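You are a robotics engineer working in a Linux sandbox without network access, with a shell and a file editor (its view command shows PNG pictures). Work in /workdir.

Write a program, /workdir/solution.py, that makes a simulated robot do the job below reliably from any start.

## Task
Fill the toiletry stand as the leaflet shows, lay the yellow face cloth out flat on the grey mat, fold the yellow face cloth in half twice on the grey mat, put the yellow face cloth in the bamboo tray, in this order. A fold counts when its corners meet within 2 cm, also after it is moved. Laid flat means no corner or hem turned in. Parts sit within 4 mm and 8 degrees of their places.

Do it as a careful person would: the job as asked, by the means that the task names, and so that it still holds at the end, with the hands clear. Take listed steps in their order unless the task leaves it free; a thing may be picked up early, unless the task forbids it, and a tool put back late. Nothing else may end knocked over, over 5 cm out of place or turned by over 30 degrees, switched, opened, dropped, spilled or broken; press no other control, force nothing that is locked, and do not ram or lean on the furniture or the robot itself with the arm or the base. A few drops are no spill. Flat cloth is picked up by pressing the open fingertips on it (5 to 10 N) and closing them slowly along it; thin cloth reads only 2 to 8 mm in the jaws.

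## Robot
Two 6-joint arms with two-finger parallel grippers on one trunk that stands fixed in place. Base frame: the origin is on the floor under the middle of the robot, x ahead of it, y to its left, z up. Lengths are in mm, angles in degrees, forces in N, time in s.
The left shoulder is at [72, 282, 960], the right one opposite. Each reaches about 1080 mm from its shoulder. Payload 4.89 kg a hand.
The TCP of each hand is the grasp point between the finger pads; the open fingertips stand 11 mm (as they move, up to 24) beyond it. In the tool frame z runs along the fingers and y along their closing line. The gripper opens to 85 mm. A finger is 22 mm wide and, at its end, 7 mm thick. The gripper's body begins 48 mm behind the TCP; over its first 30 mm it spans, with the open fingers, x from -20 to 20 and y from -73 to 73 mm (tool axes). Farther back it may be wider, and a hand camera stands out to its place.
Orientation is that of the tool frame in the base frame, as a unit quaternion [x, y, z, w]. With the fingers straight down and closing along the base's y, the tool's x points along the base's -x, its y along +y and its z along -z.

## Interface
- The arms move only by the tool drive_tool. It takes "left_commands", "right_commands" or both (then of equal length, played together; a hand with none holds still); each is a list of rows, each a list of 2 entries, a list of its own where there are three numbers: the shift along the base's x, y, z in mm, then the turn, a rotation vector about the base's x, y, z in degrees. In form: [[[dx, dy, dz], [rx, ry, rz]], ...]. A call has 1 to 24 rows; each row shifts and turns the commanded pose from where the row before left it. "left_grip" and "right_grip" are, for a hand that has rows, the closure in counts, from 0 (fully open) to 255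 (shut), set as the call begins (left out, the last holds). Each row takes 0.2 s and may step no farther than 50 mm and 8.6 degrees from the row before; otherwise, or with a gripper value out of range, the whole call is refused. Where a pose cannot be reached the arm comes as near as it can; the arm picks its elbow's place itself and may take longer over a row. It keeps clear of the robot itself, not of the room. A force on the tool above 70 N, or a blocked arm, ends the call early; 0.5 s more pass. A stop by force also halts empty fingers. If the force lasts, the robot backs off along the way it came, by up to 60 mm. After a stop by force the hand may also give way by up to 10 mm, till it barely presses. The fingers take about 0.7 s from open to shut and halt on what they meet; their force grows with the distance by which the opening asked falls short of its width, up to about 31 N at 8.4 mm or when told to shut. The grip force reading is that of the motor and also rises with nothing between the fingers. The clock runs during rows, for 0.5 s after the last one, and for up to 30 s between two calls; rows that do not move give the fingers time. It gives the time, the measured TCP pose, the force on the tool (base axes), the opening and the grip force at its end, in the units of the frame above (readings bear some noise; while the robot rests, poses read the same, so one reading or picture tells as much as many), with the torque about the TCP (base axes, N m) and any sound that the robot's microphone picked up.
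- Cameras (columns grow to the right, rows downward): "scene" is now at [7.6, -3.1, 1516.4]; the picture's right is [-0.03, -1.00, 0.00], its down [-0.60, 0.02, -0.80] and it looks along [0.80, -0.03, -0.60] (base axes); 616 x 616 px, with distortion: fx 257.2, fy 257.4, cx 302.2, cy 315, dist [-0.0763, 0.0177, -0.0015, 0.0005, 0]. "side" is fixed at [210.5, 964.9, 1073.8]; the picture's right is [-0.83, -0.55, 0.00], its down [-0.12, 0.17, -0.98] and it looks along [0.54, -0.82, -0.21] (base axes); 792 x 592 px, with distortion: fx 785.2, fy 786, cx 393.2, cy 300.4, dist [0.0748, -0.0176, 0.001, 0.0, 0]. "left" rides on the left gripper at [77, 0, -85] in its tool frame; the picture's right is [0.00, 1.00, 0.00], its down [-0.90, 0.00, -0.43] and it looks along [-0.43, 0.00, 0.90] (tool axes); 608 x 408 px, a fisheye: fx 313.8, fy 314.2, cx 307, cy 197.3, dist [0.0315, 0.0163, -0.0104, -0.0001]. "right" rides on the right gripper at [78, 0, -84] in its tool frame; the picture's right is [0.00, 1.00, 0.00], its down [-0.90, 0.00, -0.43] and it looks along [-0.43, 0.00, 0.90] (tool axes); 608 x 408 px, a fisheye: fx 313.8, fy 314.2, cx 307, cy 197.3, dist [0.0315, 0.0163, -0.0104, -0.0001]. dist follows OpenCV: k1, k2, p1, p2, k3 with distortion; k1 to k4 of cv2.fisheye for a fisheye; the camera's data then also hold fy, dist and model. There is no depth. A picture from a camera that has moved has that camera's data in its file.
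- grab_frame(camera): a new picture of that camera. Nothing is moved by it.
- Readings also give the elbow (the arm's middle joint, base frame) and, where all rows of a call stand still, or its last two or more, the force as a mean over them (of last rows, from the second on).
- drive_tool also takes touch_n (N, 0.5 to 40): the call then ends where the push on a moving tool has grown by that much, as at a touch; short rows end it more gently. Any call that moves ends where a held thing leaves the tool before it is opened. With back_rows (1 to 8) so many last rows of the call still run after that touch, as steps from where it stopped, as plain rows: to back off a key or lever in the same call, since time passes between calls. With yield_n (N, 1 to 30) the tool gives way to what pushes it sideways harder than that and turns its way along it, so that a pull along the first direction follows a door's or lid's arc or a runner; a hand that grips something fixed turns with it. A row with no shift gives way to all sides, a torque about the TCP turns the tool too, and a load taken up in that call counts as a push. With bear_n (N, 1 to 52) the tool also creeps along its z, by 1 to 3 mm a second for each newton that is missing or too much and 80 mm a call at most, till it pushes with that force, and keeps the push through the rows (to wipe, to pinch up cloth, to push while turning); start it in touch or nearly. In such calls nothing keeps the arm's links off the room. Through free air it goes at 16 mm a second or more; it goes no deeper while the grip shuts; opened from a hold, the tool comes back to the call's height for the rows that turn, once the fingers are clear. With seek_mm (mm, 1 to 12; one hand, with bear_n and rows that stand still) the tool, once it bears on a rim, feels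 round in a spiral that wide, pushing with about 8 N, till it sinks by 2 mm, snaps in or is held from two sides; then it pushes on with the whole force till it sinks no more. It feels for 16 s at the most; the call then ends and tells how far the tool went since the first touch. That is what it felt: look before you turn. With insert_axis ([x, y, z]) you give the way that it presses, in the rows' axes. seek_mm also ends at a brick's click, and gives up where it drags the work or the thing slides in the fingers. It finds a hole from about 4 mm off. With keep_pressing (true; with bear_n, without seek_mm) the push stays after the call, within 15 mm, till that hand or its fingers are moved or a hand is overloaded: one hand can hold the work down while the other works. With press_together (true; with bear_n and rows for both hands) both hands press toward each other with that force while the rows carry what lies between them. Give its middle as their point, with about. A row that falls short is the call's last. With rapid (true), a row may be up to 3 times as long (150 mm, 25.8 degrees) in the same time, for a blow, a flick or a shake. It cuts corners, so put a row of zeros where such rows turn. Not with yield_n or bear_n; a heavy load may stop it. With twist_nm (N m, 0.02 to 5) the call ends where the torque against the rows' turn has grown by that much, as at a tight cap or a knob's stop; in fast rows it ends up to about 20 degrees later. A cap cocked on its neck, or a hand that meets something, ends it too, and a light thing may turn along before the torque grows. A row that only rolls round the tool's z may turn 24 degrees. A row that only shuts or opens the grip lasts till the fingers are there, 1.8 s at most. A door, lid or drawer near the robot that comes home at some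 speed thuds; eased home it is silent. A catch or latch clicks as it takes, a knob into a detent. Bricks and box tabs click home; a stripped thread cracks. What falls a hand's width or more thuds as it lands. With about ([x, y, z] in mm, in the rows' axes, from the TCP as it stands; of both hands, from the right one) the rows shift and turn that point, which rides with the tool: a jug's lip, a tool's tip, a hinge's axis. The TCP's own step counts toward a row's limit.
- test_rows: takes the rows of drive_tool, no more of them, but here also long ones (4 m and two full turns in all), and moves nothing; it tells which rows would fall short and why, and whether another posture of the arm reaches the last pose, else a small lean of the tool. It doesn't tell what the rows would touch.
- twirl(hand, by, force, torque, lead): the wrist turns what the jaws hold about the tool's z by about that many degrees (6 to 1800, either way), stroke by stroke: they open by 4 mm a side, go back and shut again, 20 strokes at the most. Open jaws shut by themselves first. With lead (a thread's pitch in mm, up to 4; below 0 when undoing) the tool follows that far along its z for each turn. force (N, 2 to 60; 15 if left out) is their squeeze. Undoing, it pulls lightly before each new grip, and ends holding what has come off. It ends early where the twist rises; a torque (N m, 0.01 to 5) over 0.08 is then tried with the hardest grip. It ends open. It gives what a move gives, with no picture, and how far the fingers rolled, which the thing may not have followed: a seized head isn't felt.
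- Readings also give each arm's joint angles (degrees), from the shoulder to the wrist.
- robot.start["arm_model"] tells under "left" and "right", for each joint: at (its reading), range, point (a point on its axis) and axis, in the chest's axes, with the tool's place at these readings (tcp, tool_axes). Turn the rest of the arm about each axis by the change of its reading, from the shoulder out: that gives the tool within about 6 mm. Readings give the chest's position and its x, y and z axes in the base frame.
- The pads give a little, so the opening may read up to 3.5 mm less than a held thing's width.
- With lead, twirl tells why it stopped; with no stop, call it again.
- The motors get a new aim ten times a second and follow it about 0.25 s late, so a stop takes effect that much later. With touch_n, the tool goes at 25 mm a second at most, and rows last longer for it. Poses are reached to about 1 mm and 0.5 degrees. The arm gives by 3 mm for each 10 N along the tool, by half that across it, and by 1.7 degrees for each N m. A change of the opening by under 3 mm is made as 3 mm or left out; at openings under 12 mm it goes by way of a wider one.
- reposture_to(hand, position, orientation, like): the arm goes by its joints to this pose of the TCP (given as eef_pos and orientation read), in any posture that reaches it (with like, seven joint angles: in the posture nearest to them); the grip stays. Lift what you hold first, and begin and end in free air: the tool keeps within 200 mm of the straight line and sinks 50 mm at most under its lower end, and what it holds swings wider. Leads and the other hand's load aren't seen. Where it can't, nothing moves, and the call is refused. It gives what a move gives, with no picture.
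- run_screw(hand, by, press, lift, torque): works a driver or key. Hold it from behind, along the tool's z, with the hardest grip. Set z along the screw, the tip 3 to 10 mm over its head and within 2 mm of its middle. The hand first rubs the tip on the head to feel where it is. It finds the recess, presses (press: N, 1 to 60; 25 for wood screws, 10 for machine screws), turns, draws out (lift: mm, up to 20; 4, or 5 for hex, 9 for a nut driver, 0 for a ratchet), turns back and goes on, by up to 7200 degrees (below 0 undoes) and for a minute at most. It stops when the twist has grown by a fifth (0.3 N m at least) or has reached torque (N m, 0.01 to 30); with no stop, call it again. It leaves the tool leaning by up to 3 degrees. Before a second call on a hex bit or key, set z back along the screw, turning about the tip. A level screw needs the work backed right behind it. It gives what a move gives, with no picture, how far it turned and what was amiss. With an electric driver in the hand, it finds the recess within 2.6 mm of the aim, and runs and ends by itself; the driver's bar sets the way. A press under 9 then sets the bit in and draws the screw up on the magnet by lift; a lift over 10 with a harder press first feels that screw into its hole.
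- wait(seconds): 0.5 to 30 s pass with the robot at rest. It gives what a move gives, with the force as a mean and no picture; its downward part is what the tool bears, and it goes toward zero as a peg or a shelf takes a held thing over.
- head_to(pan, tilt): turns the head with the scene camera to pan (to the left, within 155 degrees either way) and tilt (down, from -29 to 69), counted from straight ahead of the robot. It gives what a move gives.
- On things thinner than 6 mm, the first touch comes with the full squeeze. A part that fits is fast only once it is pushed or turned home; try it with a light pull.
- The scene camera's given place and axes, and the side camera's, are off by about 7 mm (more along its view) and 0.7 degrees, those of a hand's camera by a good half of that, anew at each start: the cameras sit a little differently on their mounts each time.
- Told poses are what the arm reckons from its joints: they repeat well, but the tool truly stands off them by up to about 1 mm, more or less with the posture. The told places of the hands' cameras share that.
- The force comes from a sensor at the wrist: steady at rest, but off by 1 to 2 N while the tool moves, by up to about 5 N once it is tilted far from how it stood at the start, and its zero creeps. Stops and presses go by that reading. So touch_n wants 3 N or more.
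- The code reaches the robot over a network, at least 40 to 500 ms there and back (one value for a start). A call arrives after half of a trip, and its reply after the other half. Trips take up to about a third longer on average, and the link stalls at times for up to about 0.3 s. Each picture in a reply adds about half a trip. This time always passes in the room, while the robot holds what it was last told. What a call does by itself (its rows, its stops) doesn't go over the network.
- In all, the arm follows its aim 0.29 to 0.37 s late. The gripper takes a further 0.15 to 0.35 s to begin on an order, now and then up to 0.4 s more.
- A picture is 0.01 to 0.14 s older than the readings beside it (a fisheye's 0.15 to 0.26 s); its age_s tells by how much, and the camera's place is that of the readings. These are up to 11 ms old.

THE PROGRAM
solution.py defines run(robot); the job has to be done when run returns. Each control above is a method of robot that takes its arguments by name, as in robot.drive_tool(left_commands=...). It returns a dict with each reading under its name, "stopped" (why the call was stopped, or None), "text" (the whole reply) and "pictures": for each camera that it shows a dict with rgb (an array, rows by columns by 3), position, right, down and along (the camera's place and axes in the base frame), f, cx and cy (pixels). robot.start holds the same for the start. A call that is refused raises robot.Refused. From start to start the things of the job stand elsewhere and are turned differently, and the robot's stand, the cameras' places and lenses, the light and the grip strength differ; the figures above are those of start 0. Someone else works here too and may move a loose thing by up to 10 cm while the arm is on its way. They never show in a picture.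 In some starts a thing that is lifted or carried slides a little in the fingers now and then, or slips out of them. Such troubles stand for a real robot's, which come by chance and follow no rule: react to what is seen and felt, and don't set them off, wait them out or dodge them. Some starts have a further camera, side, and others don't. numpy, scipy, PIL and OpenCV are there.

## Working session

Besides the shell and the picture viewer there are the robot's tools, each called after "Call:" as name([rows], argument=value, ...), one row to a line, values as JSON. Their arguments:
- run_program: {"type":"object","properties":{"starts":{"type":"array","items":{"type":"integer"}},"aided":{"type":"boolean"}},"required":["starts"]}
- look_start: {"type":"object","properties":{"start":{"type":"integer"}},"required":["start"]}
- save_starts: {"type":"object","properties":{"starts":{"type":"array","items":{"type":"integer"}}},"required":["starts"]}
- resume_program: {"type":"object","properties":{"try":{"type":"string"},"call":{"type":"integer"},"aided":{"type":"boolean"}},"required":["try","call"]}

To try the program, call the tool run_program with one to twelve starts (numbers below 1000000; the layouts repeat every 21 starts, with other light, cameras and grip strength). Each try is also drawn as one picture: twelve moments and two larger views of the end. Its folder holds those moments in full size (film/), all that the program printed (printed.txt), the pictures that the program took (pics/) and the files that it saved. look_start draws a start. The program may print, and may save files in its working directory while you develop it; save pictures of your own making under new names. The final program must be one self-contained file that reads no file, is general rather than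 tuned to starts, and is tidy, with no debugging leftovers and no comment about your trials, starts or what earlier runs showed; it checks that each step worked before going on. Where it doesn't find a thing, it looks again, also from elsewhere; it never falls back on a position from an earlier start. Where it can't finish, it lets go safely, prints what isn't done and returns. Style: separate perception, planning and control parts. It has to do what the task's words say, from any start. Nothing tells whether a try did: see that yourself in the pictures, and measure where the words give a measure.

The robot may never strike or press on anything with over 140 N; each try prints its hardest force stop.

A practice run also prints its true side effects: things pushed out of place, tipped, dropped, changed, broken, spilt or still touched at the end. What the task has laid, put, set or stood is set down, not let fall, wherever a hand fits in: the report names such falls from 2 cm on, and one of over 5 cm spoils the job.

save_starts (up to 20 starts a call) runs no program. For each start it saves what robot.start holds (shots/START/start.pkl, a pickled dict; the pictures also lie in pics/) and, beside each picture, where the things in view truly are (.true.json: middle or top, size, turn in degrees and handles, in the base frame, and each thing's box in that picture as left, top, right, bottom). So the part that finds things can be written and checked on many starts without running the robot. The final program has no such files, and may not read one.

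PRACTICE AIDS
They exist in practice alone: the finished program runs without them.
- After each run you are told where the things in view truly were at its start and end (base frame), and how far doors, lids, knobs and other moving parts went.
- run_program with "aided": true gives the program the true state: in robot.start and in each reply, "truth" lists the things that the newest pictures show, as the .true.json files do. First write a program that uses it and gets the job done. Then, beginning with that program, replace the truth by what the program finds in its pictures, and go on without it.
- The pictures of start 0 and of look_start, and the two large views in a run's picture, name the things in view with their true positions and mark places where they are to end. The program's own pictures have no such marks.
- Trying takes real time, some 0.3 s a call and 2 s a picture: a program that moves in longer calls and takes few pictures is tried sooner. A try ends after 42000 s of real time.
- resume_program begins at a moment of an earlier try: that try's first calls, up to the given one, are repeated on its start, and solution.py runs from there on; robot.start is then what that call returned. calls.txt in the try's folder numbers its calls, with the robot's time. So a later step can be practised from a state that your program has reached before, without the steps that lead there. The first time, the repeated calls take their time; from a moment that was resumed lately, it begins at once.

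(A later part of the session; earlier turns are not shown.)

```bash
cd /workdir; python3 - <<'E'
import cv2,numpy as np,json,pickle,glob
def proj(p,P):
    d=np.array(P,float)-p['position']; x=d@p['right'];y=d@p['down'];z=d@p['along']
    return p['cx']+p['f']*x/z,p['cy']+p['fy']*y/z
out=[]
for s in range(21):
    d=pickle.load(open(f'shots/{s}/start.pkl','rb'))
    p=d['pictures']['side']
    T=json.load(open(f'shots/{s}/pics/000_side.true.json'))['things']
    m=[t for t in T if t['name']=='grey mat'][0]['top']
    u,v=proj(p,[m[0]+300,m[1]+170,830])
    im=cv2.getRectSubPix(p['rgb'][:,:,::-1].copy(),(330,260),(u,v))
    out.append(im)
out+= [out[0]*0]*4
cv2.imwrite('/tmp/m.png',np.vstack([np.hstack(out[i:i+5]) for i in range(0,25,5)]))
E
```

```text
(no output)
```

View /tmp/m.png

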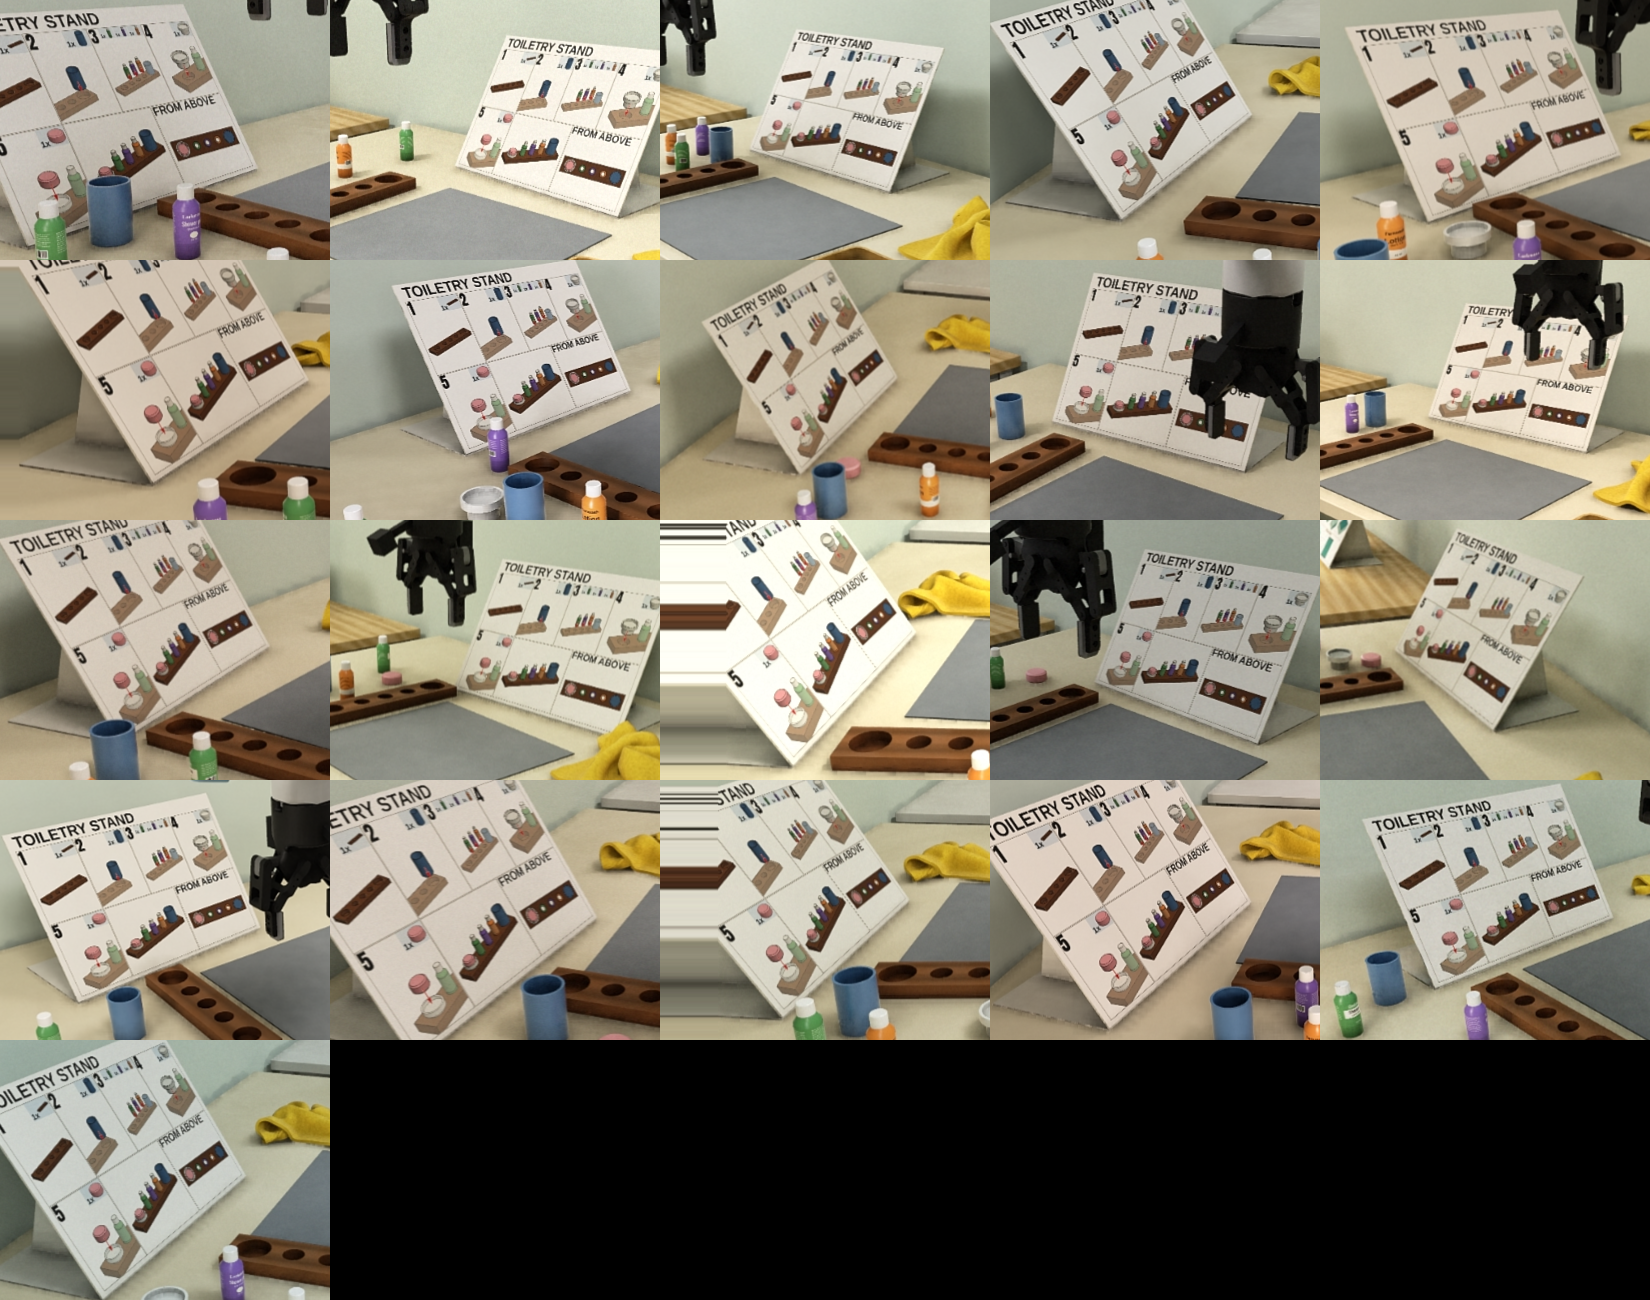

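View /workdir/runs/003_start1/pics/000_side.png

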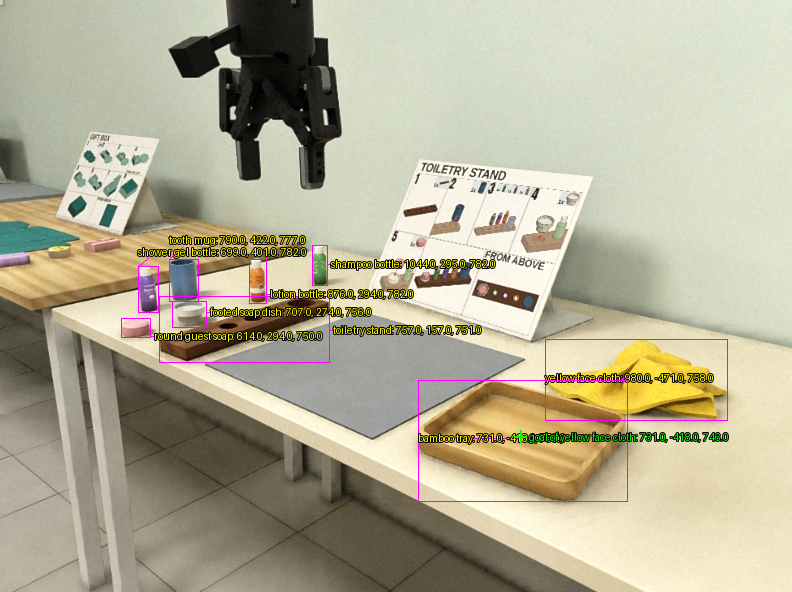

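```bash
mkdir -p /workdir/dev; cd /workdir; cat > solution.py <<'E'
import os, sys, time, pickle
import numpy as np
from scipy.spatial.transform import Rotation as Rot

DOWN = Rot.from_quat([0,1,0,0])
def go(robot, st, tg, **kw):
    n = 1
    D = {}
    for h,(p,R) in tg.items():
        d = np.array(p,float)-st[h+'_eef_pos']
        r = (R*Rot.from_quat(st[h+'_orientation']).inv()).as_rotvec(degrees=True)
        D[h]=(d,r)
        n = max(n,int(np.ceil(np.linalg.norm(d)/40)),int(np.ceil(np.linalg.norm(r)/8)))
    a = {h+'_commands':[[list(d/n),list(r/n)]]*n for h,(d,r) in D.items()}
    t=time.time()
    o = robot.drive_tool(**a,**kw)
    print('call',n,round(time.time()-t,2),o['stopped'],list(o['pictures']),{h:(o[h+'_eef_pos'],o[h+'_orientation']) for h in tg})
    return o
def run(robot):
    print(os.getcwd(), os.listdir('.'), os.path.exists('/workdir/dev'), sys.version)
    print([m for m in dir(robot) if not m.startswith('_')])
    st = robot.start
    print(st.get('truth'))
    st = go(robot, st, {'left':([800,330,1000],DOWN),'right':([900,-350,950],DOWN)})
    print(st['text'])
    for c in ('left','right'):
        t=time.time(); o=robot.grab_frame(camera=c); print(time.time()-t, o.keys(), o['text'])
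    st = go(robot, st, {'left':([830,246,900],DOWN),'right':([960,-350,900],Rot.from_euler('y',-15,degrees=True)*DOWN)})
    for c in ('left','right'):
        o=robot.grab_frame(camera=c)
    st = go(robot, st, {'left':([750,246,860],DOWN),'right':([1000,-350,860],Rot.from_euler('y',-25,degrees=True)*DOWN)})
    for c in ('left','right','scene'):
        o=robot.grab_frame(camera=c)
    print(robot.test_rows(right_commands=[[[100,0,0],[0,0,0]],[[100,0,0],[0,0,0]]])['text'])
    print(robot.test_rows(right_commands=[[[100,0,0],[0,0,0]],[[100,0,0],[0,0,0]]]).keys())
    open('hello.txt','w').write('x')
E
```

```text
(no output)
```

Call:
run_program(starts=[0], aided=true)

```text
start 0: the program ran to its end; ended at 9 s after 12 calls; force stops 0; side effects: none; picture: runs/004_start0/film.png
truly, at the start (base frame, mm): toiletry stand middle [830.0, 246.0, 751.0], turned -95.0 degrees; footed soap dish middle [700.0, 412.0, 756.0], turned -83.0 degrees; shampoo bottle middle [920.0, 478.0, 782.0], turned 65.0 degrees; shower gel bottle middle [847.0, 354.0, 782.0], turned -103.0 degrees; lotion bottle middle [626.0, 459.0, 782.0], turned -79.0 degrees; tooth mug middle [962.0, 366.0, 777.0], turned 63.0 degrees; round guest soap middle [826.0, 516.0, 750.0], turned 36.0 degrees; yellow face cloth middle [991.0, -355.0, 758.0], its own corners [[1059.0, -271.0, 743.0], [1026.0, -414.0, 743.0], [986.0, -458.0, 743.0], [886.0, -264.0, 748.0]], 35% lying open; grey mat top [785.0, 0.0, 743.0], turned -90.0 degrees; bamboo tray top [736.0, -317.0, 746.0], turned -89.0 degrees; bamboo tray middle [736.0, -317.0, 753.0], turned -89.0 degrees
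truly, at the end (base frame, mm): toiletry stand middle [830.0, 246.0, 751.0], turned -95.0 degrees; footed soap dish middle [700.0, 412.0, 756.0], turned -83.0 degrees; shampoo bottle middle [920.0, 478.0, 782.0], turned 65.0 degrees; shower gel bottle middle [847.0, 354.0, 782.0], turned -103.0 degrees; lotion bottle middle [626.0, 459.0, 782.0], turned -79.0 degrees; tooth mug middle [962.0, 366.0, 777.0], turned 63.0 degrees; round guest soap middle [826.0, 516.0, 750.0], turned 36.0 degrees; yellow face cloth middle [991.0, -355.0, 758.0], its own corners [[1059.0, -271.0, 743.0], [1026.0, -414.0, 743.0], [986.0, -458.0, 743.0], [886.0, -264.0, 748.0]], 35% lying open; grey mat top [785.0, 0.0, 743.0], turned -90.0 degrees; bamboo tray top [736.0, -317.0, 746.0], turned -89.0 degrees; bamboo tray middle [736.0, -317.0, 753.0], turned -89.0 degrees; leaflet middle [1117.0, 232.0, 873.0], turned -89.0 degrees
 'round guest soap', 'centre': [826.0, 516.0, 750.0], 'size': [45.0, 45.0, 21.0], 'yaw': 36.0, 'tilt': 0, 'foot_top_z': [740.0, 761.0]}, {'name': 'yellow face cloth', 'centre': [991.0, -355.0, 758.0], 'corners': [[898.0, -390.0, 746.0], [1058.0, -424.0, 743.0], [1082.0, -283.0, 747.0], [886.0, -264.0, 748.0]], 'top_z': 791.0, 'own_corners': [[1059.0, -271.0, 743.0], [1026.0, -414.0, 743.0], [986.0, -458.0, 743.0], [886.0, -264.0, 748.0]], 'lies_open': 0.35}, {'name': 'grey mat', 'top': [785.0, 0.0, 743.0], 'size': [356.0, 346.0], 'yaw': -90.0}, {'name': 'bamboo tray', 'top': [736.0, -317.0, 746.0], 'size': [182.0, 182.0], 'yaw': -89.0}, {'name': 'bamboo tray', 'centre': [736.0, -317.0, 753.0], 'size': [195.0, 195.0, 26.0], 'yaw': -89.0, 'tilt': 0, 'foot_top_z': [740.0, 766.0]}]
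call 11 2.85 None [] {'left': ([799.4, 329.5, 999.4], [0.0, 1.0, 0.0, 0.0]), 'right': ([899.5, -350.0, 949.9], [0.0, 1.0, 0.001, -0.002])}
t: 3.1
left_eef_pos: [799.4, 329.5, 999.4]
left_orientation: [0.0, 1.0, 0.0, 0.0]
left_ft_force: [-0.3, 0.1, 0.0]
left_ft_torque: [-0.03, -0.05, 0.0]
left_grip_width: 85.2
left_gripper_force: 0.0
left_joint angles: [-3.4, 35.4, 0.0, 64.2, 99.5, 90.0, -3.4]
left_elbow: [306.0, 427.1, 1307.2]
right_eef_pos: [899.5, -350.0, 949.9]
right_orientation: [0.0, 1.0, 0.001, -0.002]
right_ft_force: [-0.1, 0.2, -0.1]
right_ft_torque: [-0.05, -0.02, -0.02]
right_grip_width: 85.2
right_gripper_force: 0.2
right_joint angles: [-4.4, 53.3, 0.0, 39.8, 93.0, 90.0, -4.4]
right_elbow: [400.3, -439.1, 1214.0]
left joints allow a turn about the tool's z of: [170.0, -170.0]
right joints allow a turn about the tool's z of: [180.0, -170.0]
chest position: [-0.0, 0.2, 959.9]
chest axes: [[1.0, 0.0, -0.0001], [0.0, 1.0, 0.0], [0.0001, 0.0, 1.0]]
head pan, tilt: [-1.9, 36.7]
1.009331464767456 dict_keys(['stopped', 'text', 'taken', 'truth', 'pictures']) taken
0.9839794635772705 dict_keys(['stopped', 'text', 'taken', 'truth', 'pictures']) taken
call 4 1.61 None [] {'left': ([830.8, 246.5, 900.8], [0.0, 1.0, 0.001, 0.0]), 'right': ([959.6, -350.6, 899.8], [0.0, 0.991, -0.001, 0.132])}
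call 3 1.39 None [] {'left': ([749.7, 245.6, 860.4], [0.0, 1.0, 0.0, 0.001]), 'right': ([1000.5, -349.4, 860.4], [0.001, 0.976, 0.001, 0.217])}
right hand would fall short: row 1, 2 (row 1: joint 3 at its end (1 is at the shoulder); short by 26.0 mm and 0.0 degrees; no clear posture reaches the last pose from here)
dict_keys(['stopped', 'text', 'right hand would fall short', 'truth', 'pictures'])
```

```bash
cd /workdir; find runs/004_start0 -type f | head -50; head -c 900 runs/004_start0/printed.txt; cat runs/004_start0/calls.txt
cat > dev/mont.py <<'E'
import sys,cv2,numpy as np
def mont(fs,cols,scale=1.0,out='/tmp/m.png'):
    ims=[cv2.imread(f) if isinstance(f,str) else f for f in fs]
    h=max(i.shape[0] for i in ims);w=max(i.shape[1] for i in ims)
    ims=[np.pad(i,((0,h-i.shape[0]),(0,w-i.shape[1]),(0,0))) for i in ims]
    while len(ims)%cols: ims.append(ims[0]*0)
    m=np.vstack([np.hstack(ims[i:i+cols]) for i in range(0,len(ims),cols)])
    if scale!=1: m=cv2.resize(m,None,fx=scale,fy=scale,interpolation=cv2.INTER_CUBIC if scale>1 else cv2.INTER_AREA)
    cv2.imwrite(out,m)
if __name__=='__main__':
    mont(sys.argv[3:],int(sys.argv[1]),float(sys.argv[2]))
E
python3 dev/mont.py 2 1.3 $(ls runs/004_start0/pics/*.png | grep -v '000_' | grep -v scene)
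```

```text
runs/004_start0/film/04_5s.png
runs/004_start0/film/05_5s.png
runs/004_start0/film/03_5s.png
runs/004_start0/film/01_0s.png
runs/004_start0/film/11_9s.png
runs/004_start0/film/10_9s.png
runs/004_start0/film/09_8s.png
runs/004_start0/film/02_5s.png
runs/004_start0/film/08_8s.png
runs/004_start0/film/00_0s.png
runs/004_start0/film/07_8s.png
runs/004_start0/film/06_8s.png
runs/004_start0/calls.txt
runs/004_start0/solution.py
runs/004_start0/hello.txt
runs/004_start0/printed.txt
runs/004_start0/pics/002_left.png
runs/004_start0/pics/000_scene.png
runs/004_start0/pics/010_right.json
runs/004_start0/pics/007_right.json
runs/004_start0/pics/000_left.json
runs/004_start0/pics/003_right.png
runs/004_start0/pics/011_scene.png
runs/004_start0/pics/000_left.png
runs/004_start0/pics/011_scene.json
runs/004_start0/pics/006_left.json
runs/004_start0/pics/000_scene.json
runs/004_start0/pics/006_left.png
runs/004_start0/pics/000_right.png
runs/004_start0/pics/009_left.json
runs/004_start0/pics/002_left.json
runs/004_start0/pics/007_right.png
runs/004_start0/pics/009_left.png
runs/004_start0/pics/000_side.json
runs/004_start0/pics/003_right.json
runs/004_start0/pics/010_right.png
runs/004_start0/pics/000_right.json
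runs/004_start0/pics/000_side.png
runs/004_start0/film.png
/workdir/runs/004_start0 ['.link', 'solution.py', 'printed.txt', 'pics'] True 3.13.15 (main, Aug  5 2026, 12:25:43) [GCC 15.3.0]
['Refused', 'start']
[{'name': 'toiletry stand', 'centre': [830.0, 246.0, 751.0], 'size': [72.0, 318.0, 22.0], 'yaw': -95.0, 'tilt': 0, 'foot_top_z': [740.0, 762.0]}, {'name': 'footed soap dish', 'centre': [700.0, 412.0, 756.0], 'size': [58.0, 58.0, 33.0], 'yaw': -83.0, 'tilt': 0, 'foot_top_z': [740.0, 773.0]}, {'name': 'shampoo bottle', 'centre': [920.0, 478.0, 782.0], 'size': [30.0, 30.0, 85.0], 'yaw': 65.0, 'tilt': 0, 'foot_top_z': [740.0, 825.0]}, {'name': 'shower gel bottle', 'centre': [847.0, 354.0, 782.0], 'size': [30.0, 30.0, 85.0], 'yaw': -103.0, 'tilt': 0, 'foot_top_z': [740.0, 825.0]}, {'name': 'lotion bottle', 'centre': [626.0, 459.0, 782.0], 'size': [30.0, 30.0, 85.0], 'yaw': -79.0, 'tilt': 0, 'foot_top_z': [740.0, 825.0]}, {'name': 'tooth mug', 'c1 3.1 s drive_tool
2 3.3 s grab_frame
3 3.6 s grab_frame
4 5.4 s drive_tool
5 5.6 s grab_frame
6 5.9 s grab_frame
7 7.5 s drive_tool
8 7.8 s grab_frame
9 8.1 s grab_frame
10 8.4 s grab_frame
11 8.7 s test_rows
12 8.9 s test_rows
```

View /tmp/m.png

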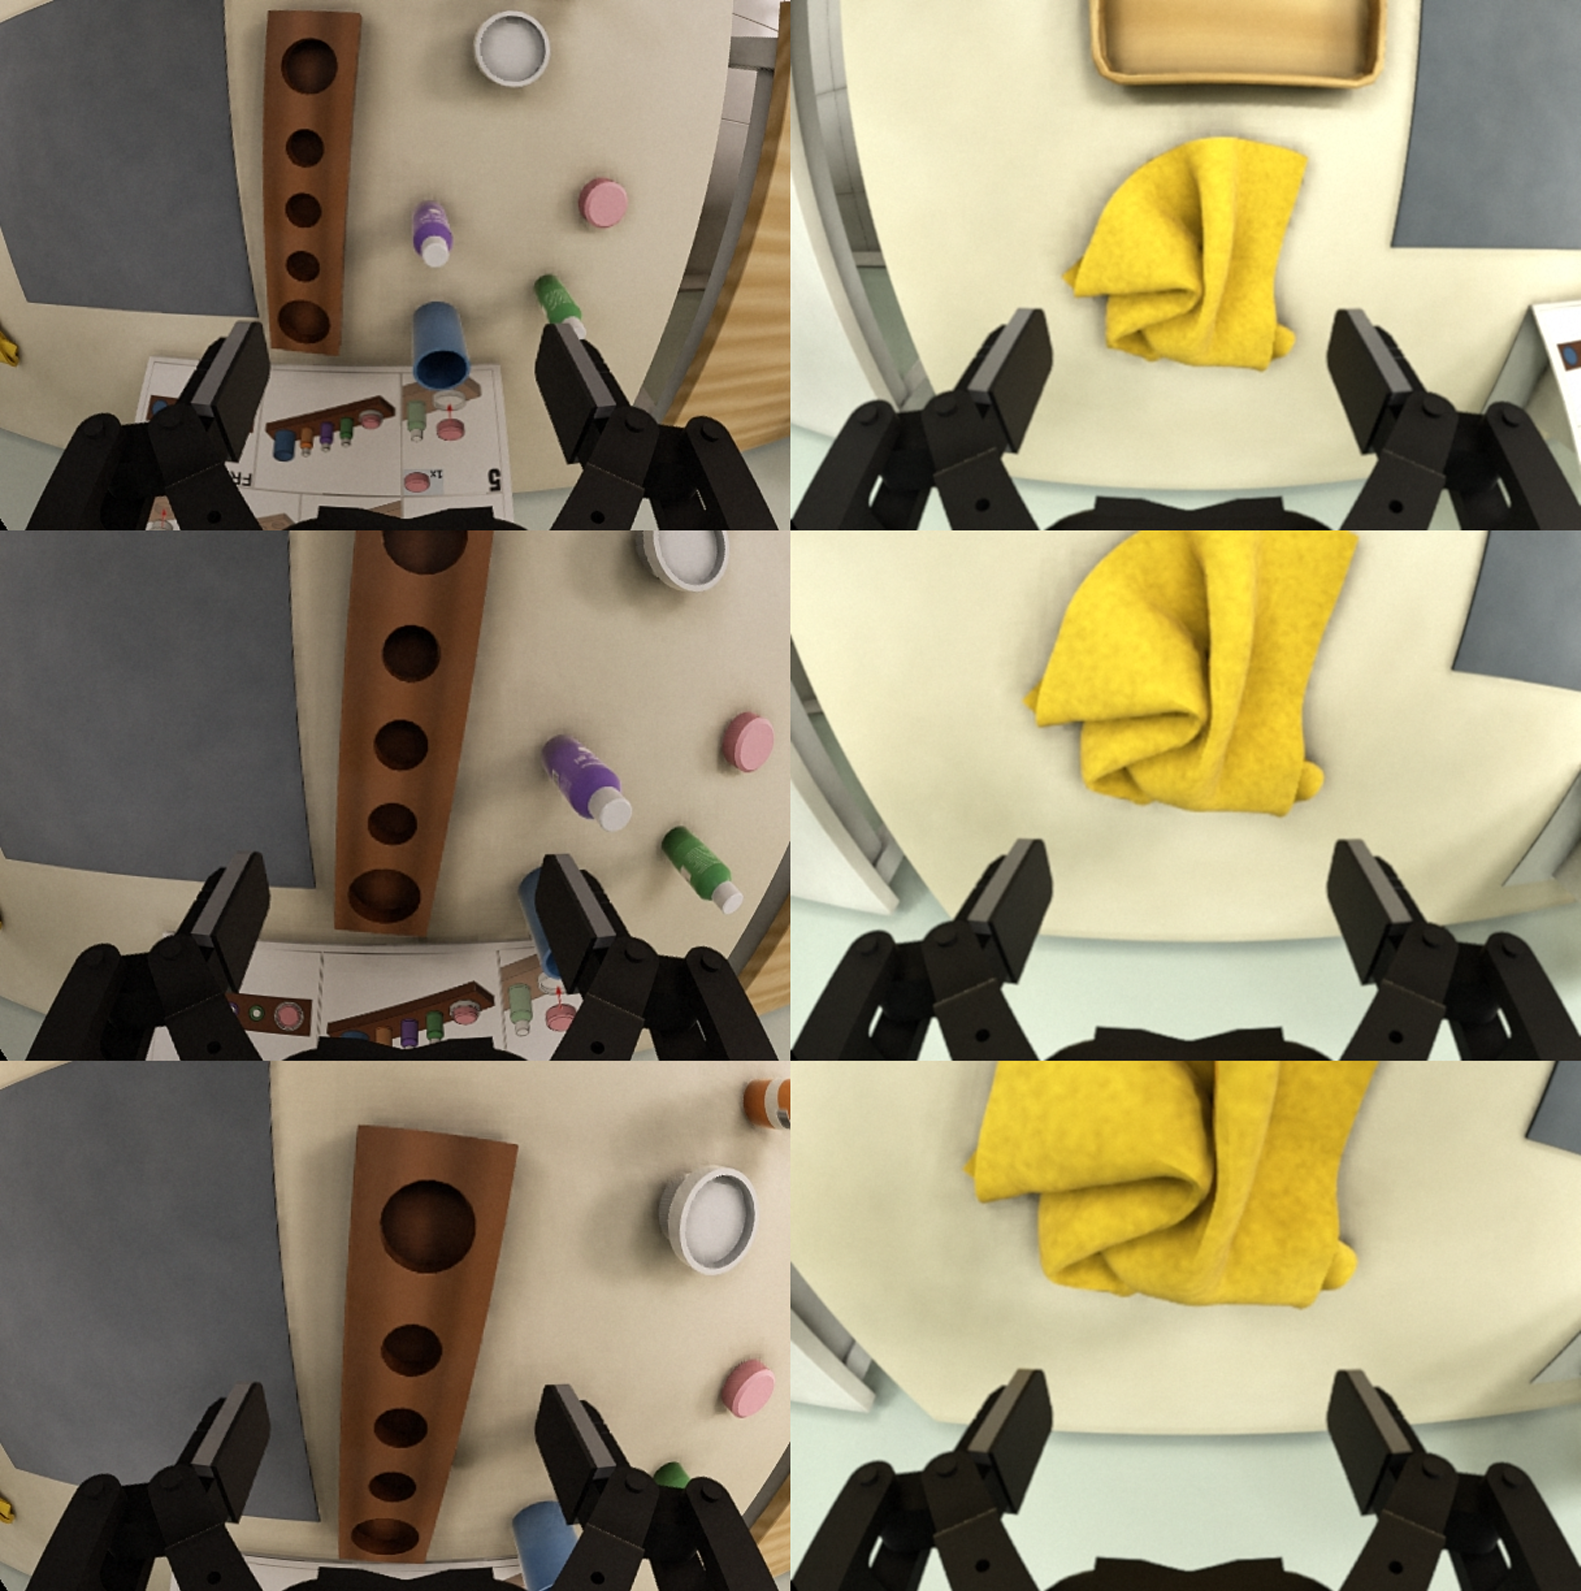

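```bash
cd /workdir; cat > dev/lib0.py <<'E'
"""Experiment library (development only)."""
import os, time, pickle
import numpy as np, cv2
from scipy.spatial.transform import Rotation as Rot
np.set_printoptions(precision=1, suppress=True, linewidth=200)
DOWN = Rot.from_quat([0, 1, 0, 0])
HANDS = ('left', 'right')
def unit(v):
    v = np.asarray(v, float); return v / max(np.linalg.norm(v), 1e-9)
def heading(a): return np.array([np.cos(np.radians(a)), np.sin(np.radians(a))])
def bearing(v): return np.degrees(np.arctan2(v[1], v[0]))
def wrap(a, period=360.): return (a + period / 2) % period - period / 2
class Pose:
    def __init__(s, pos, yaw=0., lean=(0., 0.)):
        s.pos = np.array(pos, float); s.yaw = float(yaw); s.lean = np.array(lean, float)
    @property
    def rot(s):
        return Rot.from_rotvec([s.lean[1], -s.lean[0], 0], degrees=True) * Rot.from_euler('z', s.yaw, degrees=True) * DOWN
    @property
    def R(s): return s.rot.as_matrix()
    @staticmethod
    def of(pos, rot, near=0.):
        z = rot.as_matrix()[:, 2]
        lean = unit(z[:2]) * np.degrees(np.arccos(np.clip(-z[2], -1, 1)))
        rest = Pose(pos, 0, lean).rot
        t = Rot.from_rotvec([lean[1], -lean[0], 0], degrees=True).inv() * rot * DOWN.inv()
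        return Pose(pos, near + wrap(t.as_rotvec(degrees=True)[2] - near), lean)
    def shifted(s, d): return Pose(s.pos + d, s.yaw, s.lean)
    def at(s, p): return Pose(p, s.yaw, s.lean)
    def up(s, dz): return s.shifted([0, 0, dz])
    def toward(s, o, t): return Pose(s.pos + t * (o.pos - s.pos), s.yaw + t * (o.yaw - s.yaw), s.lean + t * (o.lean - s.lean))
    def __repr__(s): return f'Pose({s.pos}, {s.yaw:.1f}, {s.lean})'
def stretch(hand, pose):
    """shoulder to wrist distance (max 817)"""
    side = 1 if hand == 'left' else -1
    z = pose.R[:, 2]
    w = pose.pos - 242 * z - [60, 420 * side, 960]
    az = np.arctan2(w[1], w[0]) + side * np.arcsin(134 / np.hypot(w[0], w[1]))
    out = np.array([np.cos(az), np.sin(az), 0]); lat = np.array([-np.sin(az), np.cos(az), 0])
    a = unit(np.cross(z, lat)); 
    w = w - 100 * a
    return np.hypot(w @ out, w[2])
def counts(w): return int(np.clip(round(255 * (1 - w / 85.)), 0, 255))
class Rig:
    def __init__(s, robot):
        s.robot = robot; s.st = robot.start; s.truth = robot.start.get('truth')
        s.cmd = {h: Pose([0, 0, 0]) for h in HANDS}; s.sync(); s.n = 0
    def pose(s, h): return Pose.of(s.st[h + '_eef_pos'], Rot.from_quat(s.st[h + '_orientation']), s.cmd[h].yaw)
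    def sync(s, hands=HANDS):
        for h in hands: s.cmd[h] = s.pose(h)
    def width(s, h): return s.st[h + '_grip_width']
    def force(s, h): return np.array(s.st[h + '_ft_force'])
    def call(s, **kw):
        t = time.time(); s.st = s.robot.drive_tool(**kw); s.n += 1
        s.dt = time.time() - t
        if s.st.get('truth'): s.truth = s.st['truth']
        return s.st
    def path(s, ways, step=40., turn=8., grip=None, hold=0, **kw):
        hands = list(ways); rows = {h: [] for h in hands}; cur = {h: s.cmd[h] for h in hands}; poses = {h: [] for h in hands}
        for i in range(len(ways[hands[0]])):
            n = 1
            for h in hands:
                a, b = cur[h], ways[h][i]
                ang = abs(b.yaw - a.yaw) + np.linalg.norm(b.lean - a.lean)
                n = max(n, int(np.ceil(np.linalg.norm(b.pos - a.pos) / step)), int(np.ceil(ang / turn)))
            for h in hands:
                a, b = cur[h], ways[h][i]; prev = a
                for k in range(1, n + 1):
                    p = a.toward(b, k / n)
                    rows[h].append([(p.pos - prev.pos).tolist(), (p.rot * prev.rot.inv()).as_rotvec(degrees=True).tolist()]); prev = p; poses[h].append(p)
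                cur[h] = b
        for h in hands:
            rows[h] += [[[0, 0, 0], [0, 0, 0]]] * hold; poses[h] += [cur[h]] * hold
        N = len(rows[hands[0]])
        for i in range(0, N, 24):
            a = {h + '_commands': rows[h][i:i + 24] for h in hands}
            if grip and i == 0: a.update({h + '_grip': g for h, g in grip.items()})
            s.call(**a, **kw)
            for h in hands: s.cmd[h] = poses[h][min(i + 23, N - 1)]
            if s.st['stopped'] or 'bear_n' in kw: s.sync(hands)
            if s.st['stopped']: break
        return s.st['stopped']
    def go(s, h, *poses, grip=None, **kw):
        return s.path({h: list(poses)}, grip=None if grip is None else {h: grip}, **kw)
    def grip(s, h, c, rows=1, **kw):
        hs = [h] if isinstance(h, str) else h
        a = {}
        for k in hs: a[k + '_commands'] = [[[0, 0, 0], [0, 0, 0]]] * rows; a[k + '_grip'] = c
        s.call(**a, **kw)
        if 'bear_n' in kw: s.sync(hs)
    def look(s, cam):
        o = s.robot.grab_frame(camera=cam); s.n += 1
        if o.get('truth'): s.truth = o['truth']
        return o['pictures'][cam]
    def show(s, tag, h):
        print(f"[{s.n}] {tag}: t={s.st['t']} {s.pose(h)} F={s.force(h)} w={s.width(h)} gf={s.st[h+'_gripper_force']} stop={s.st['stopped']} dt={getattr(s,'dt',0):.1f}", flush=True)
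    def thing(s, name):
        r = [t for t in s.truth if t['name'] == name]
        return r[0] if r else None
    def cloth(s, tag=''):
        t = s.thing('yellow face cloth')
        print('   cloth', tag, t and {k: t[k] for k in ('own_corners', 'lies_open', 'top_z')}, t and {k: v for k, v in t.items() if k not in ('name','centre','corners','own_corners', 'lies_open', 'top_z')}, flush=True)
        return t and np.array(t['own_corners'])
E
cat > solution.py <<'E'
import sys; sys.path.insert(0,'/workdir/dev')
from lib0 import *
def run(robot):
    r = Rig(robot); h='right'
    C = r.cloth()
    c = C[3]; mid = np.array(r.thing('yellow face cloth')['centre'])
    d = unit((mid-c)[:2]); 
    yaw = wrap(bearing(d)-90,180)
    p = c[:2]+d*22
    P = Pose([*p,800],yaw)
    print(P, stretch(h,P))
    r.go(h,P.up(100),P,grip=counts(50)); r.show('above',h)
    r.look('right')
    r.go(h,P.up(-60),step=5,touch_n=5); r.show('touch',h); print(r.st['text'])
    r.look('right')
    for w in (50,40,30,20,10,0):
        r.grip(h,counts(w),rows=3,bear_n=7); r.show('close',h)
    print(r.st['text'])
    r.look('right'); r.cloth()
    P=r.cmd[h]
    r.go(h,P.up(100),step=20); r.show('lift',h); r.look('side'); r.cloth()
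    r.go(h,Pose([800,-250,1200],P.yaw),step=20); r.show('lift',h); r.look('side'); r.cloth()
    r.go(h,Pose([700,0,1200],P.yaw),step=20); r.show('lift',h); r.look('side'); r.look('scene');r.look('right'); r.cloth()
    for y in (P.yaw+60,P.yaw+120-360*(P.yaw>40)):
        r.go(h,Pose([700,0,1200],y),step=20); r.show('lift',h); r.look('side'); r.look('scene'); r.cloth()
E
```

```text
(no output)
```

Call:
run_program(starts=[0], aided=true)

```text
start 0: the program ran to its end; ended at 42 s after 26 calls; force stops 0; side effects: gs towel is still touched; picture: runs/005_start0/film.png
truly, at the start (base frame, mm): toiletry stand middle [830.0, 246.0, 751.0], turned -95.0 degrees; footed soap dish middle [700.0, 412.0, 756.0], turned -83.0 degrees; shampoo bottle middle [920.0, 478.0, 782.0], turned 65.0 degrees; shower gel bottle middle [847.0, 354.0, 782.0], turned -103.0 degrees; lotion bottle middle [626.0, 459.0, 782.0], turned -79.0 degrees; tooth mug middle [962.0, 366.0, 777.0], turned 63.0 degrees; round guest soap middle [826.0, 516.0, 750.0], turned 36.0 degrees; yellow face cloth middle [991.0, -355.0, 758.0], its own corners [[1059.0, -271.0, 743.0], [1026.0, -414.0, 743.0], [986.0, -458.0, 743.0], [886.0, -264.0, 748.0]], 35% lying open; grey mat top [785.0, 0.0, 743.0], turned -90.0 degrees; bamboo tray top [736.0, -317.0, 746.0], turned -89.0 degrees; bamboo tray middle [736.0, -317.0, 753.0], turned -89.0 degrees
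truly, at the end (base frame, mm): toiletry stand middle [830.0, 246.0, 751.0], turned -95.0 degrees; footed soap dish middle [700.0, 412.0, 756.0], turned -83.0 degrees; shampoo bottle middle [920.0, 478.0, 782.0], turned 65.0 degrees; shower gel bottle middle [847.0, 354.0, 782.0], turned -103.0 degrees; lotion bottle middle [626.0, 459.0, 782.0], turned -79.0 degrees; tooth mug middle [962.0, 366.0, 777.0], turned 63.0 degrees; round guest soap middle [826.0, 516.0, 750.0], turned 36.0 degrees; yellow face cloth middle [716.0, 10.0, 994.0], its own corners [[618.0, -71.0, 952.0], [725.0, 74.0, 808.0], [703.0, -44.0, 940.0], [695.0, -3.0, 1177.0]], 19% lying open; grey mat top [785.0, 0.0, 743.0], turned -90.0 degrees; bamboo tray top [736.0, -317.0, 746.0], turned -89.0 degrees
279.   766.8], 49.0, [ 0.3 -0.1]) F=[ 0.3 -1.6  7.8] w=4.8 gf=20.6 stop=None dt=13.7
t: 18.1
left_eef_pos: [703.0, 339.8, 1030.6]
left_orientation: [0.0, 1.0, 0.0, 0.0]
left_ft_force: [0.2, -0.2, 0.0]
left_mean force: [0.1, -0.22, 0.21]
left_ft_torque: [0.01, 0.01, 0.01]
left_grip_width: 85.2
left_gripper_force: 0.2
left_joint angles: [-4.8, 20.8, 0.0, 81.6, 102.5, 90.0, -4.8]
left_elbow: [211.0, 425.9, 1357.1]
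right_eef_pos: [904.2, -279.0, 766.8]
right_orientation: [-0.415, 0.91, -0.002, 0.002]
right_ft_force: [0.3, -1.6, 7.8]
right_mean force: [0.24, -2.0, 7.58]
right_ft_torque: [-0.1, -0.1, -0.01]
right_grip_width: 4.8
right_gripper_force: 20.6
right_joint angles: [0.5, 63.2, 0.0, 48.2, 111.7, 90.2, -48.6]
right_elbow: [438.9, -410.0, 1150.9]
right joints allow a turn about the tool's z of: [220.0, -120.0]
chest position: [-0.3, 0.2, 959.9]
chest axes: [[1.0, 0.0, 0.0002], [0.0, 1.0, 0.0], [-0.0002, 0.0, 1.0]]
head pan, tilt: [-1.9, 36.7]
   cloth  {'own_corners': [[1056.0, -268.0, 743.0], [1026.0, -414.0, 743.0], [986.0, -457.0, 743.0], [904.0, -277.0, 748.0]], 'lies_open': 0.36, 'top_z': 790.0} {}
[12] lift: t=20.3 Pose([ 903.  -279.1  863.1], 49.0, [0. 0.]) F=[-0.3 -0.3 -0.5] w=4.8 gf=19.8 stop=None dt=9.4
   cloth  {'own_corners': [[1054.0, -263.0, 743.0], [1026.0, -415.0, 743.0], [964.0, -457.0, 746.0], [903.0, -277.0, 844.0]], 'lies_open': 0.37, 'top_z': 859.0} {}
[14] lift: t=25.1 Pose([ 798.2 -249.5 1196.5], 49.0, [-0.3  0. ]) F=[-0.1 -0.7 -0.5] w=4.8 gf=19.8 stop=None dt=20.3
   cloth  {'own_corners': [[828.0, -227.0, 936.0], [825.0, -269.0, 812.0], [747.0, -235.0, 936.0], [798.0, -248.0, 1177.0]], 'lies_open': 0.17, 'top_z': 1192.0} {}
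[16] lift: t=29.2 Pose([ 698.7    0.8 1195.6], 49.1, [-0.2  0.3]) F=[-0.2 -0.7 -0.3] w=4.8 gf=20.0 stop=None dt=13.4
   cloth  {'own_corners': [[729.0, 20.0, 936.0], [715.0, -17.0, 810.0], [641.0, 9.0, 935.0], [699.0, 2.0, 1177.0]], 'lies_open': 0.17, 'top_z': 1192.0} {}
[20] lift: t=32.6 Pose([ 699.1    1.  1195.9], 109.1, [-0.3 -0.1]) F=[ 0.4  0.  -0.7] w=4.8 gf=19.4 stop=None dt=8.9
   cloth  {'own_corners': [[703.0, 42.0, 936.0], [729.0, -3.0, 809.0], [663.0, -50.0, 938.0], [698.0, 1.0, 1177.0]], 'lies_open': 0.17, 'top_z': 1192.0} {}
[24] lift: t=41.8 Pose([ 699.2    0.5 1195.6], -152.1, [ 0.2 -0.2]) F=[-0.4  0.4 -0.2] w=4.3 gf=18.8 stop=None dt=12.6
   cloth  {'own_corners': [[627.0, -84.0, 953.0], [726.0, 80.0, 809.0], [701.0, -41.0, 939.0], [695.0, -3.0, 1177.0]], 'lies_open': 0.19, 'top_z': 1193.0} {}
```

```bash
cd /workdir; grep -E '^\[|cloth' runs/005_start0/printed.txt; ls runs/005_start0/pics/*.png;  python3 dev/mont.py 3 0.8 $(ls runs/005_start0/pics/*.png | grep -v '000_' | grep -v scene)
```

```text
   cloth  {'own_corners': [[1059.0, -271.0, 743.0], [1026.0, -414.0, 743.0], [986.0, -458.0, 743.0], [886.0, -264.0, 748.0]], 'lies_open': 0.35, 'top_z': 791.0} {}
[1] above: t=3.7 Pose([ 902.7 -278.4  800. ], 49.0, [-0.1 -0.2]) F=[-0.4 -0.6  0.4] w=50.4 gf=0.0 stop=None dt=3.0
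[3] touch: t=6.7 Pose([ 902.8 -278.6  764.1], 49.0, [ 0.1 -0.3]) F=[-1.3 -0.2  2.4] w=50.4 gf=0.5 stop=stopped in row 10 (right hand): the force on the tool changed by as much as was asked; the commanded pose now lies on the row's line, as far along as the tool got dt=5.9
[5] close: t=8.5 Pose([ 903.3 -279.   763.2], 48.9, [ 0.3 -0.4]) F=[-1.3 -0.5  5.4] w=50.9 gf=0.6 stop=None dt=7.7
[6] close: t=10.3 Pose([ 904.4 -279.3  764.9], 48.9, [ 0.5 -0.2]) F=[ 1.  -1.8  7.3] w=40.4 gf=1.7 stop=None dt=7.9
[7] close: t=12.4 Pose([ 904.4 -279.   766. ], 48.8, [ 0.6 -0.1]) F=[ 1.4 -1.6  6.9] w=28.8 gf=1.9 stop=None dt=10.5
[8] close: t=14.3 Pose([ 904.6 -279.4  766.7], 49.3, [ 0.7 -0.3]) F=[ 1.4 -1.3  7.9] w=19.2 gf=0.9 stop=None dt=10.0
[9] close: t=16.2 Pose([ 904.2 -278.9  767. ], 48.8, [0.6 0. ]) F=[ 1.4 -1.4  7.2] w=9.2 gf=2.3 stop=None dt=10.1
[10] close: t=18.1 Pose([ 904.2 -279.   766.8], 49.0, [ 0.3 -0.1]) F=[ 0.3 -1.6  7.8] w=4.8 gf=20.6 stop=None dt=13.7
   cloth  {'own_corners': [[1056.0, -268.0, 743.0], [1026.0, -414.0, 743.0], [986.0, -457.0, 743.0], [904.0, -277.0, 748.0]], 'lies_open': 0.36, 'top_z': 790.0} {}
[12] lift: t=20.3 Pose([ 903.  -279.1  863.1], 49.0, [0. 0.]) F=[-0.3 -0.3 -0.5] w=4.8 gf=19.8 stop=None dt=9.4
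   cloth  {'own_corners': [[1054.0, -263.0, 743.0], [1026.0, -415.0, 743.0], [964.0, -457.0, 746.0], [903.0, -277.0, 844.0]], 'lies_open': 0.37, 'top_z': 859.0} {}
[14] lift: t=25.1 Pose([ 798.2 -249.5 1196.5], 49.0, [-0.3  0. ]) F=[-0.1 -0.7 -0.5] w=4.8 gf=19.8 stop=None dt=20.3
   cloth  {'own_corners': [[828.0, -227.0, 936.0], [825.0, -269.0, 812.0], [747.0, -235.0, 936.0], [798.0, -248.0, 1177.0]], 'lies_open': 0.17, 'top_z': 1192.0} {}
[16] lift: t=29.2 Pose([ 698.7    0.8 1195.6], 49.1, [-0.2  0.3]) F=[-0.2 -0.7 -0.3] w=4.8 gf=20.0 stop=None dt=13.4
   cloth  {'own_corners': [[729.0, 20.0, 936.0], [715.0, -17.0, 810.0], [641.0, 9.0, 935.0], [699.0, 2.0, 1177.0]], 'lies_open': 0.17, 'top_z': 1192.0} {}
[20] lift: t=32.6 Pose([ 699.1    1.  1195.9], 109.1, [-0.3 -0.1]) F=[ 0.4  0.  -0.7] w=4.8 gf=19.4 stop=None dt=8.9
   cloth  {'own_corners': [[703.0, 42.0, 936.0], [729.0, -3.0, 809.0], [663.0, -50.0, 938.0], [698.0, 1.0, 1177.0]], 'lies_open': 0.17, 'top_z': 1192.0} {}
[24] lift: t=41.8 Pose([ 699.2    0.5 1195.6], -152.1, [ 0.2 -0.2]) F=[-0.4  0.4 -0.2] w=4.3 gf=18.8 stop=None dt=12.6
   cloth  {'own_corners': [[627.0, -84.0, 953.0], [726.0, 80.0, 809.0], [701.0, -41.0, 939.0], [695.0, -3.0, 1177.0]], 'lies_open': 0.19, 'top_z': 1193.0} {}
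runs/005_start0/pics/000_left.png
runs/005_start0/pics/000_right.png
runs/005_start0/pics/000_scene.png
runs/005_start0/pics/000_side.png
runs/005_start0/pics/002_right.png
runs/005_start0/pics/005_right.png
runs/005_start0/pics/014_right.png
runs/005_start0/pics/016_side.png
runs/005_start0/pics/019_side.png
runs/005_start0/pics/021_side.png
runs/005_start0/pics/022_scene.png
runs/005_start0/pics/023_right.png
runs/005_start0/pics/025_side.png
runs/005_start0/pics/026_scene.png
runs/005_start0/pics/030_side.png
runs/005_start0/pics/031_scene.png
```

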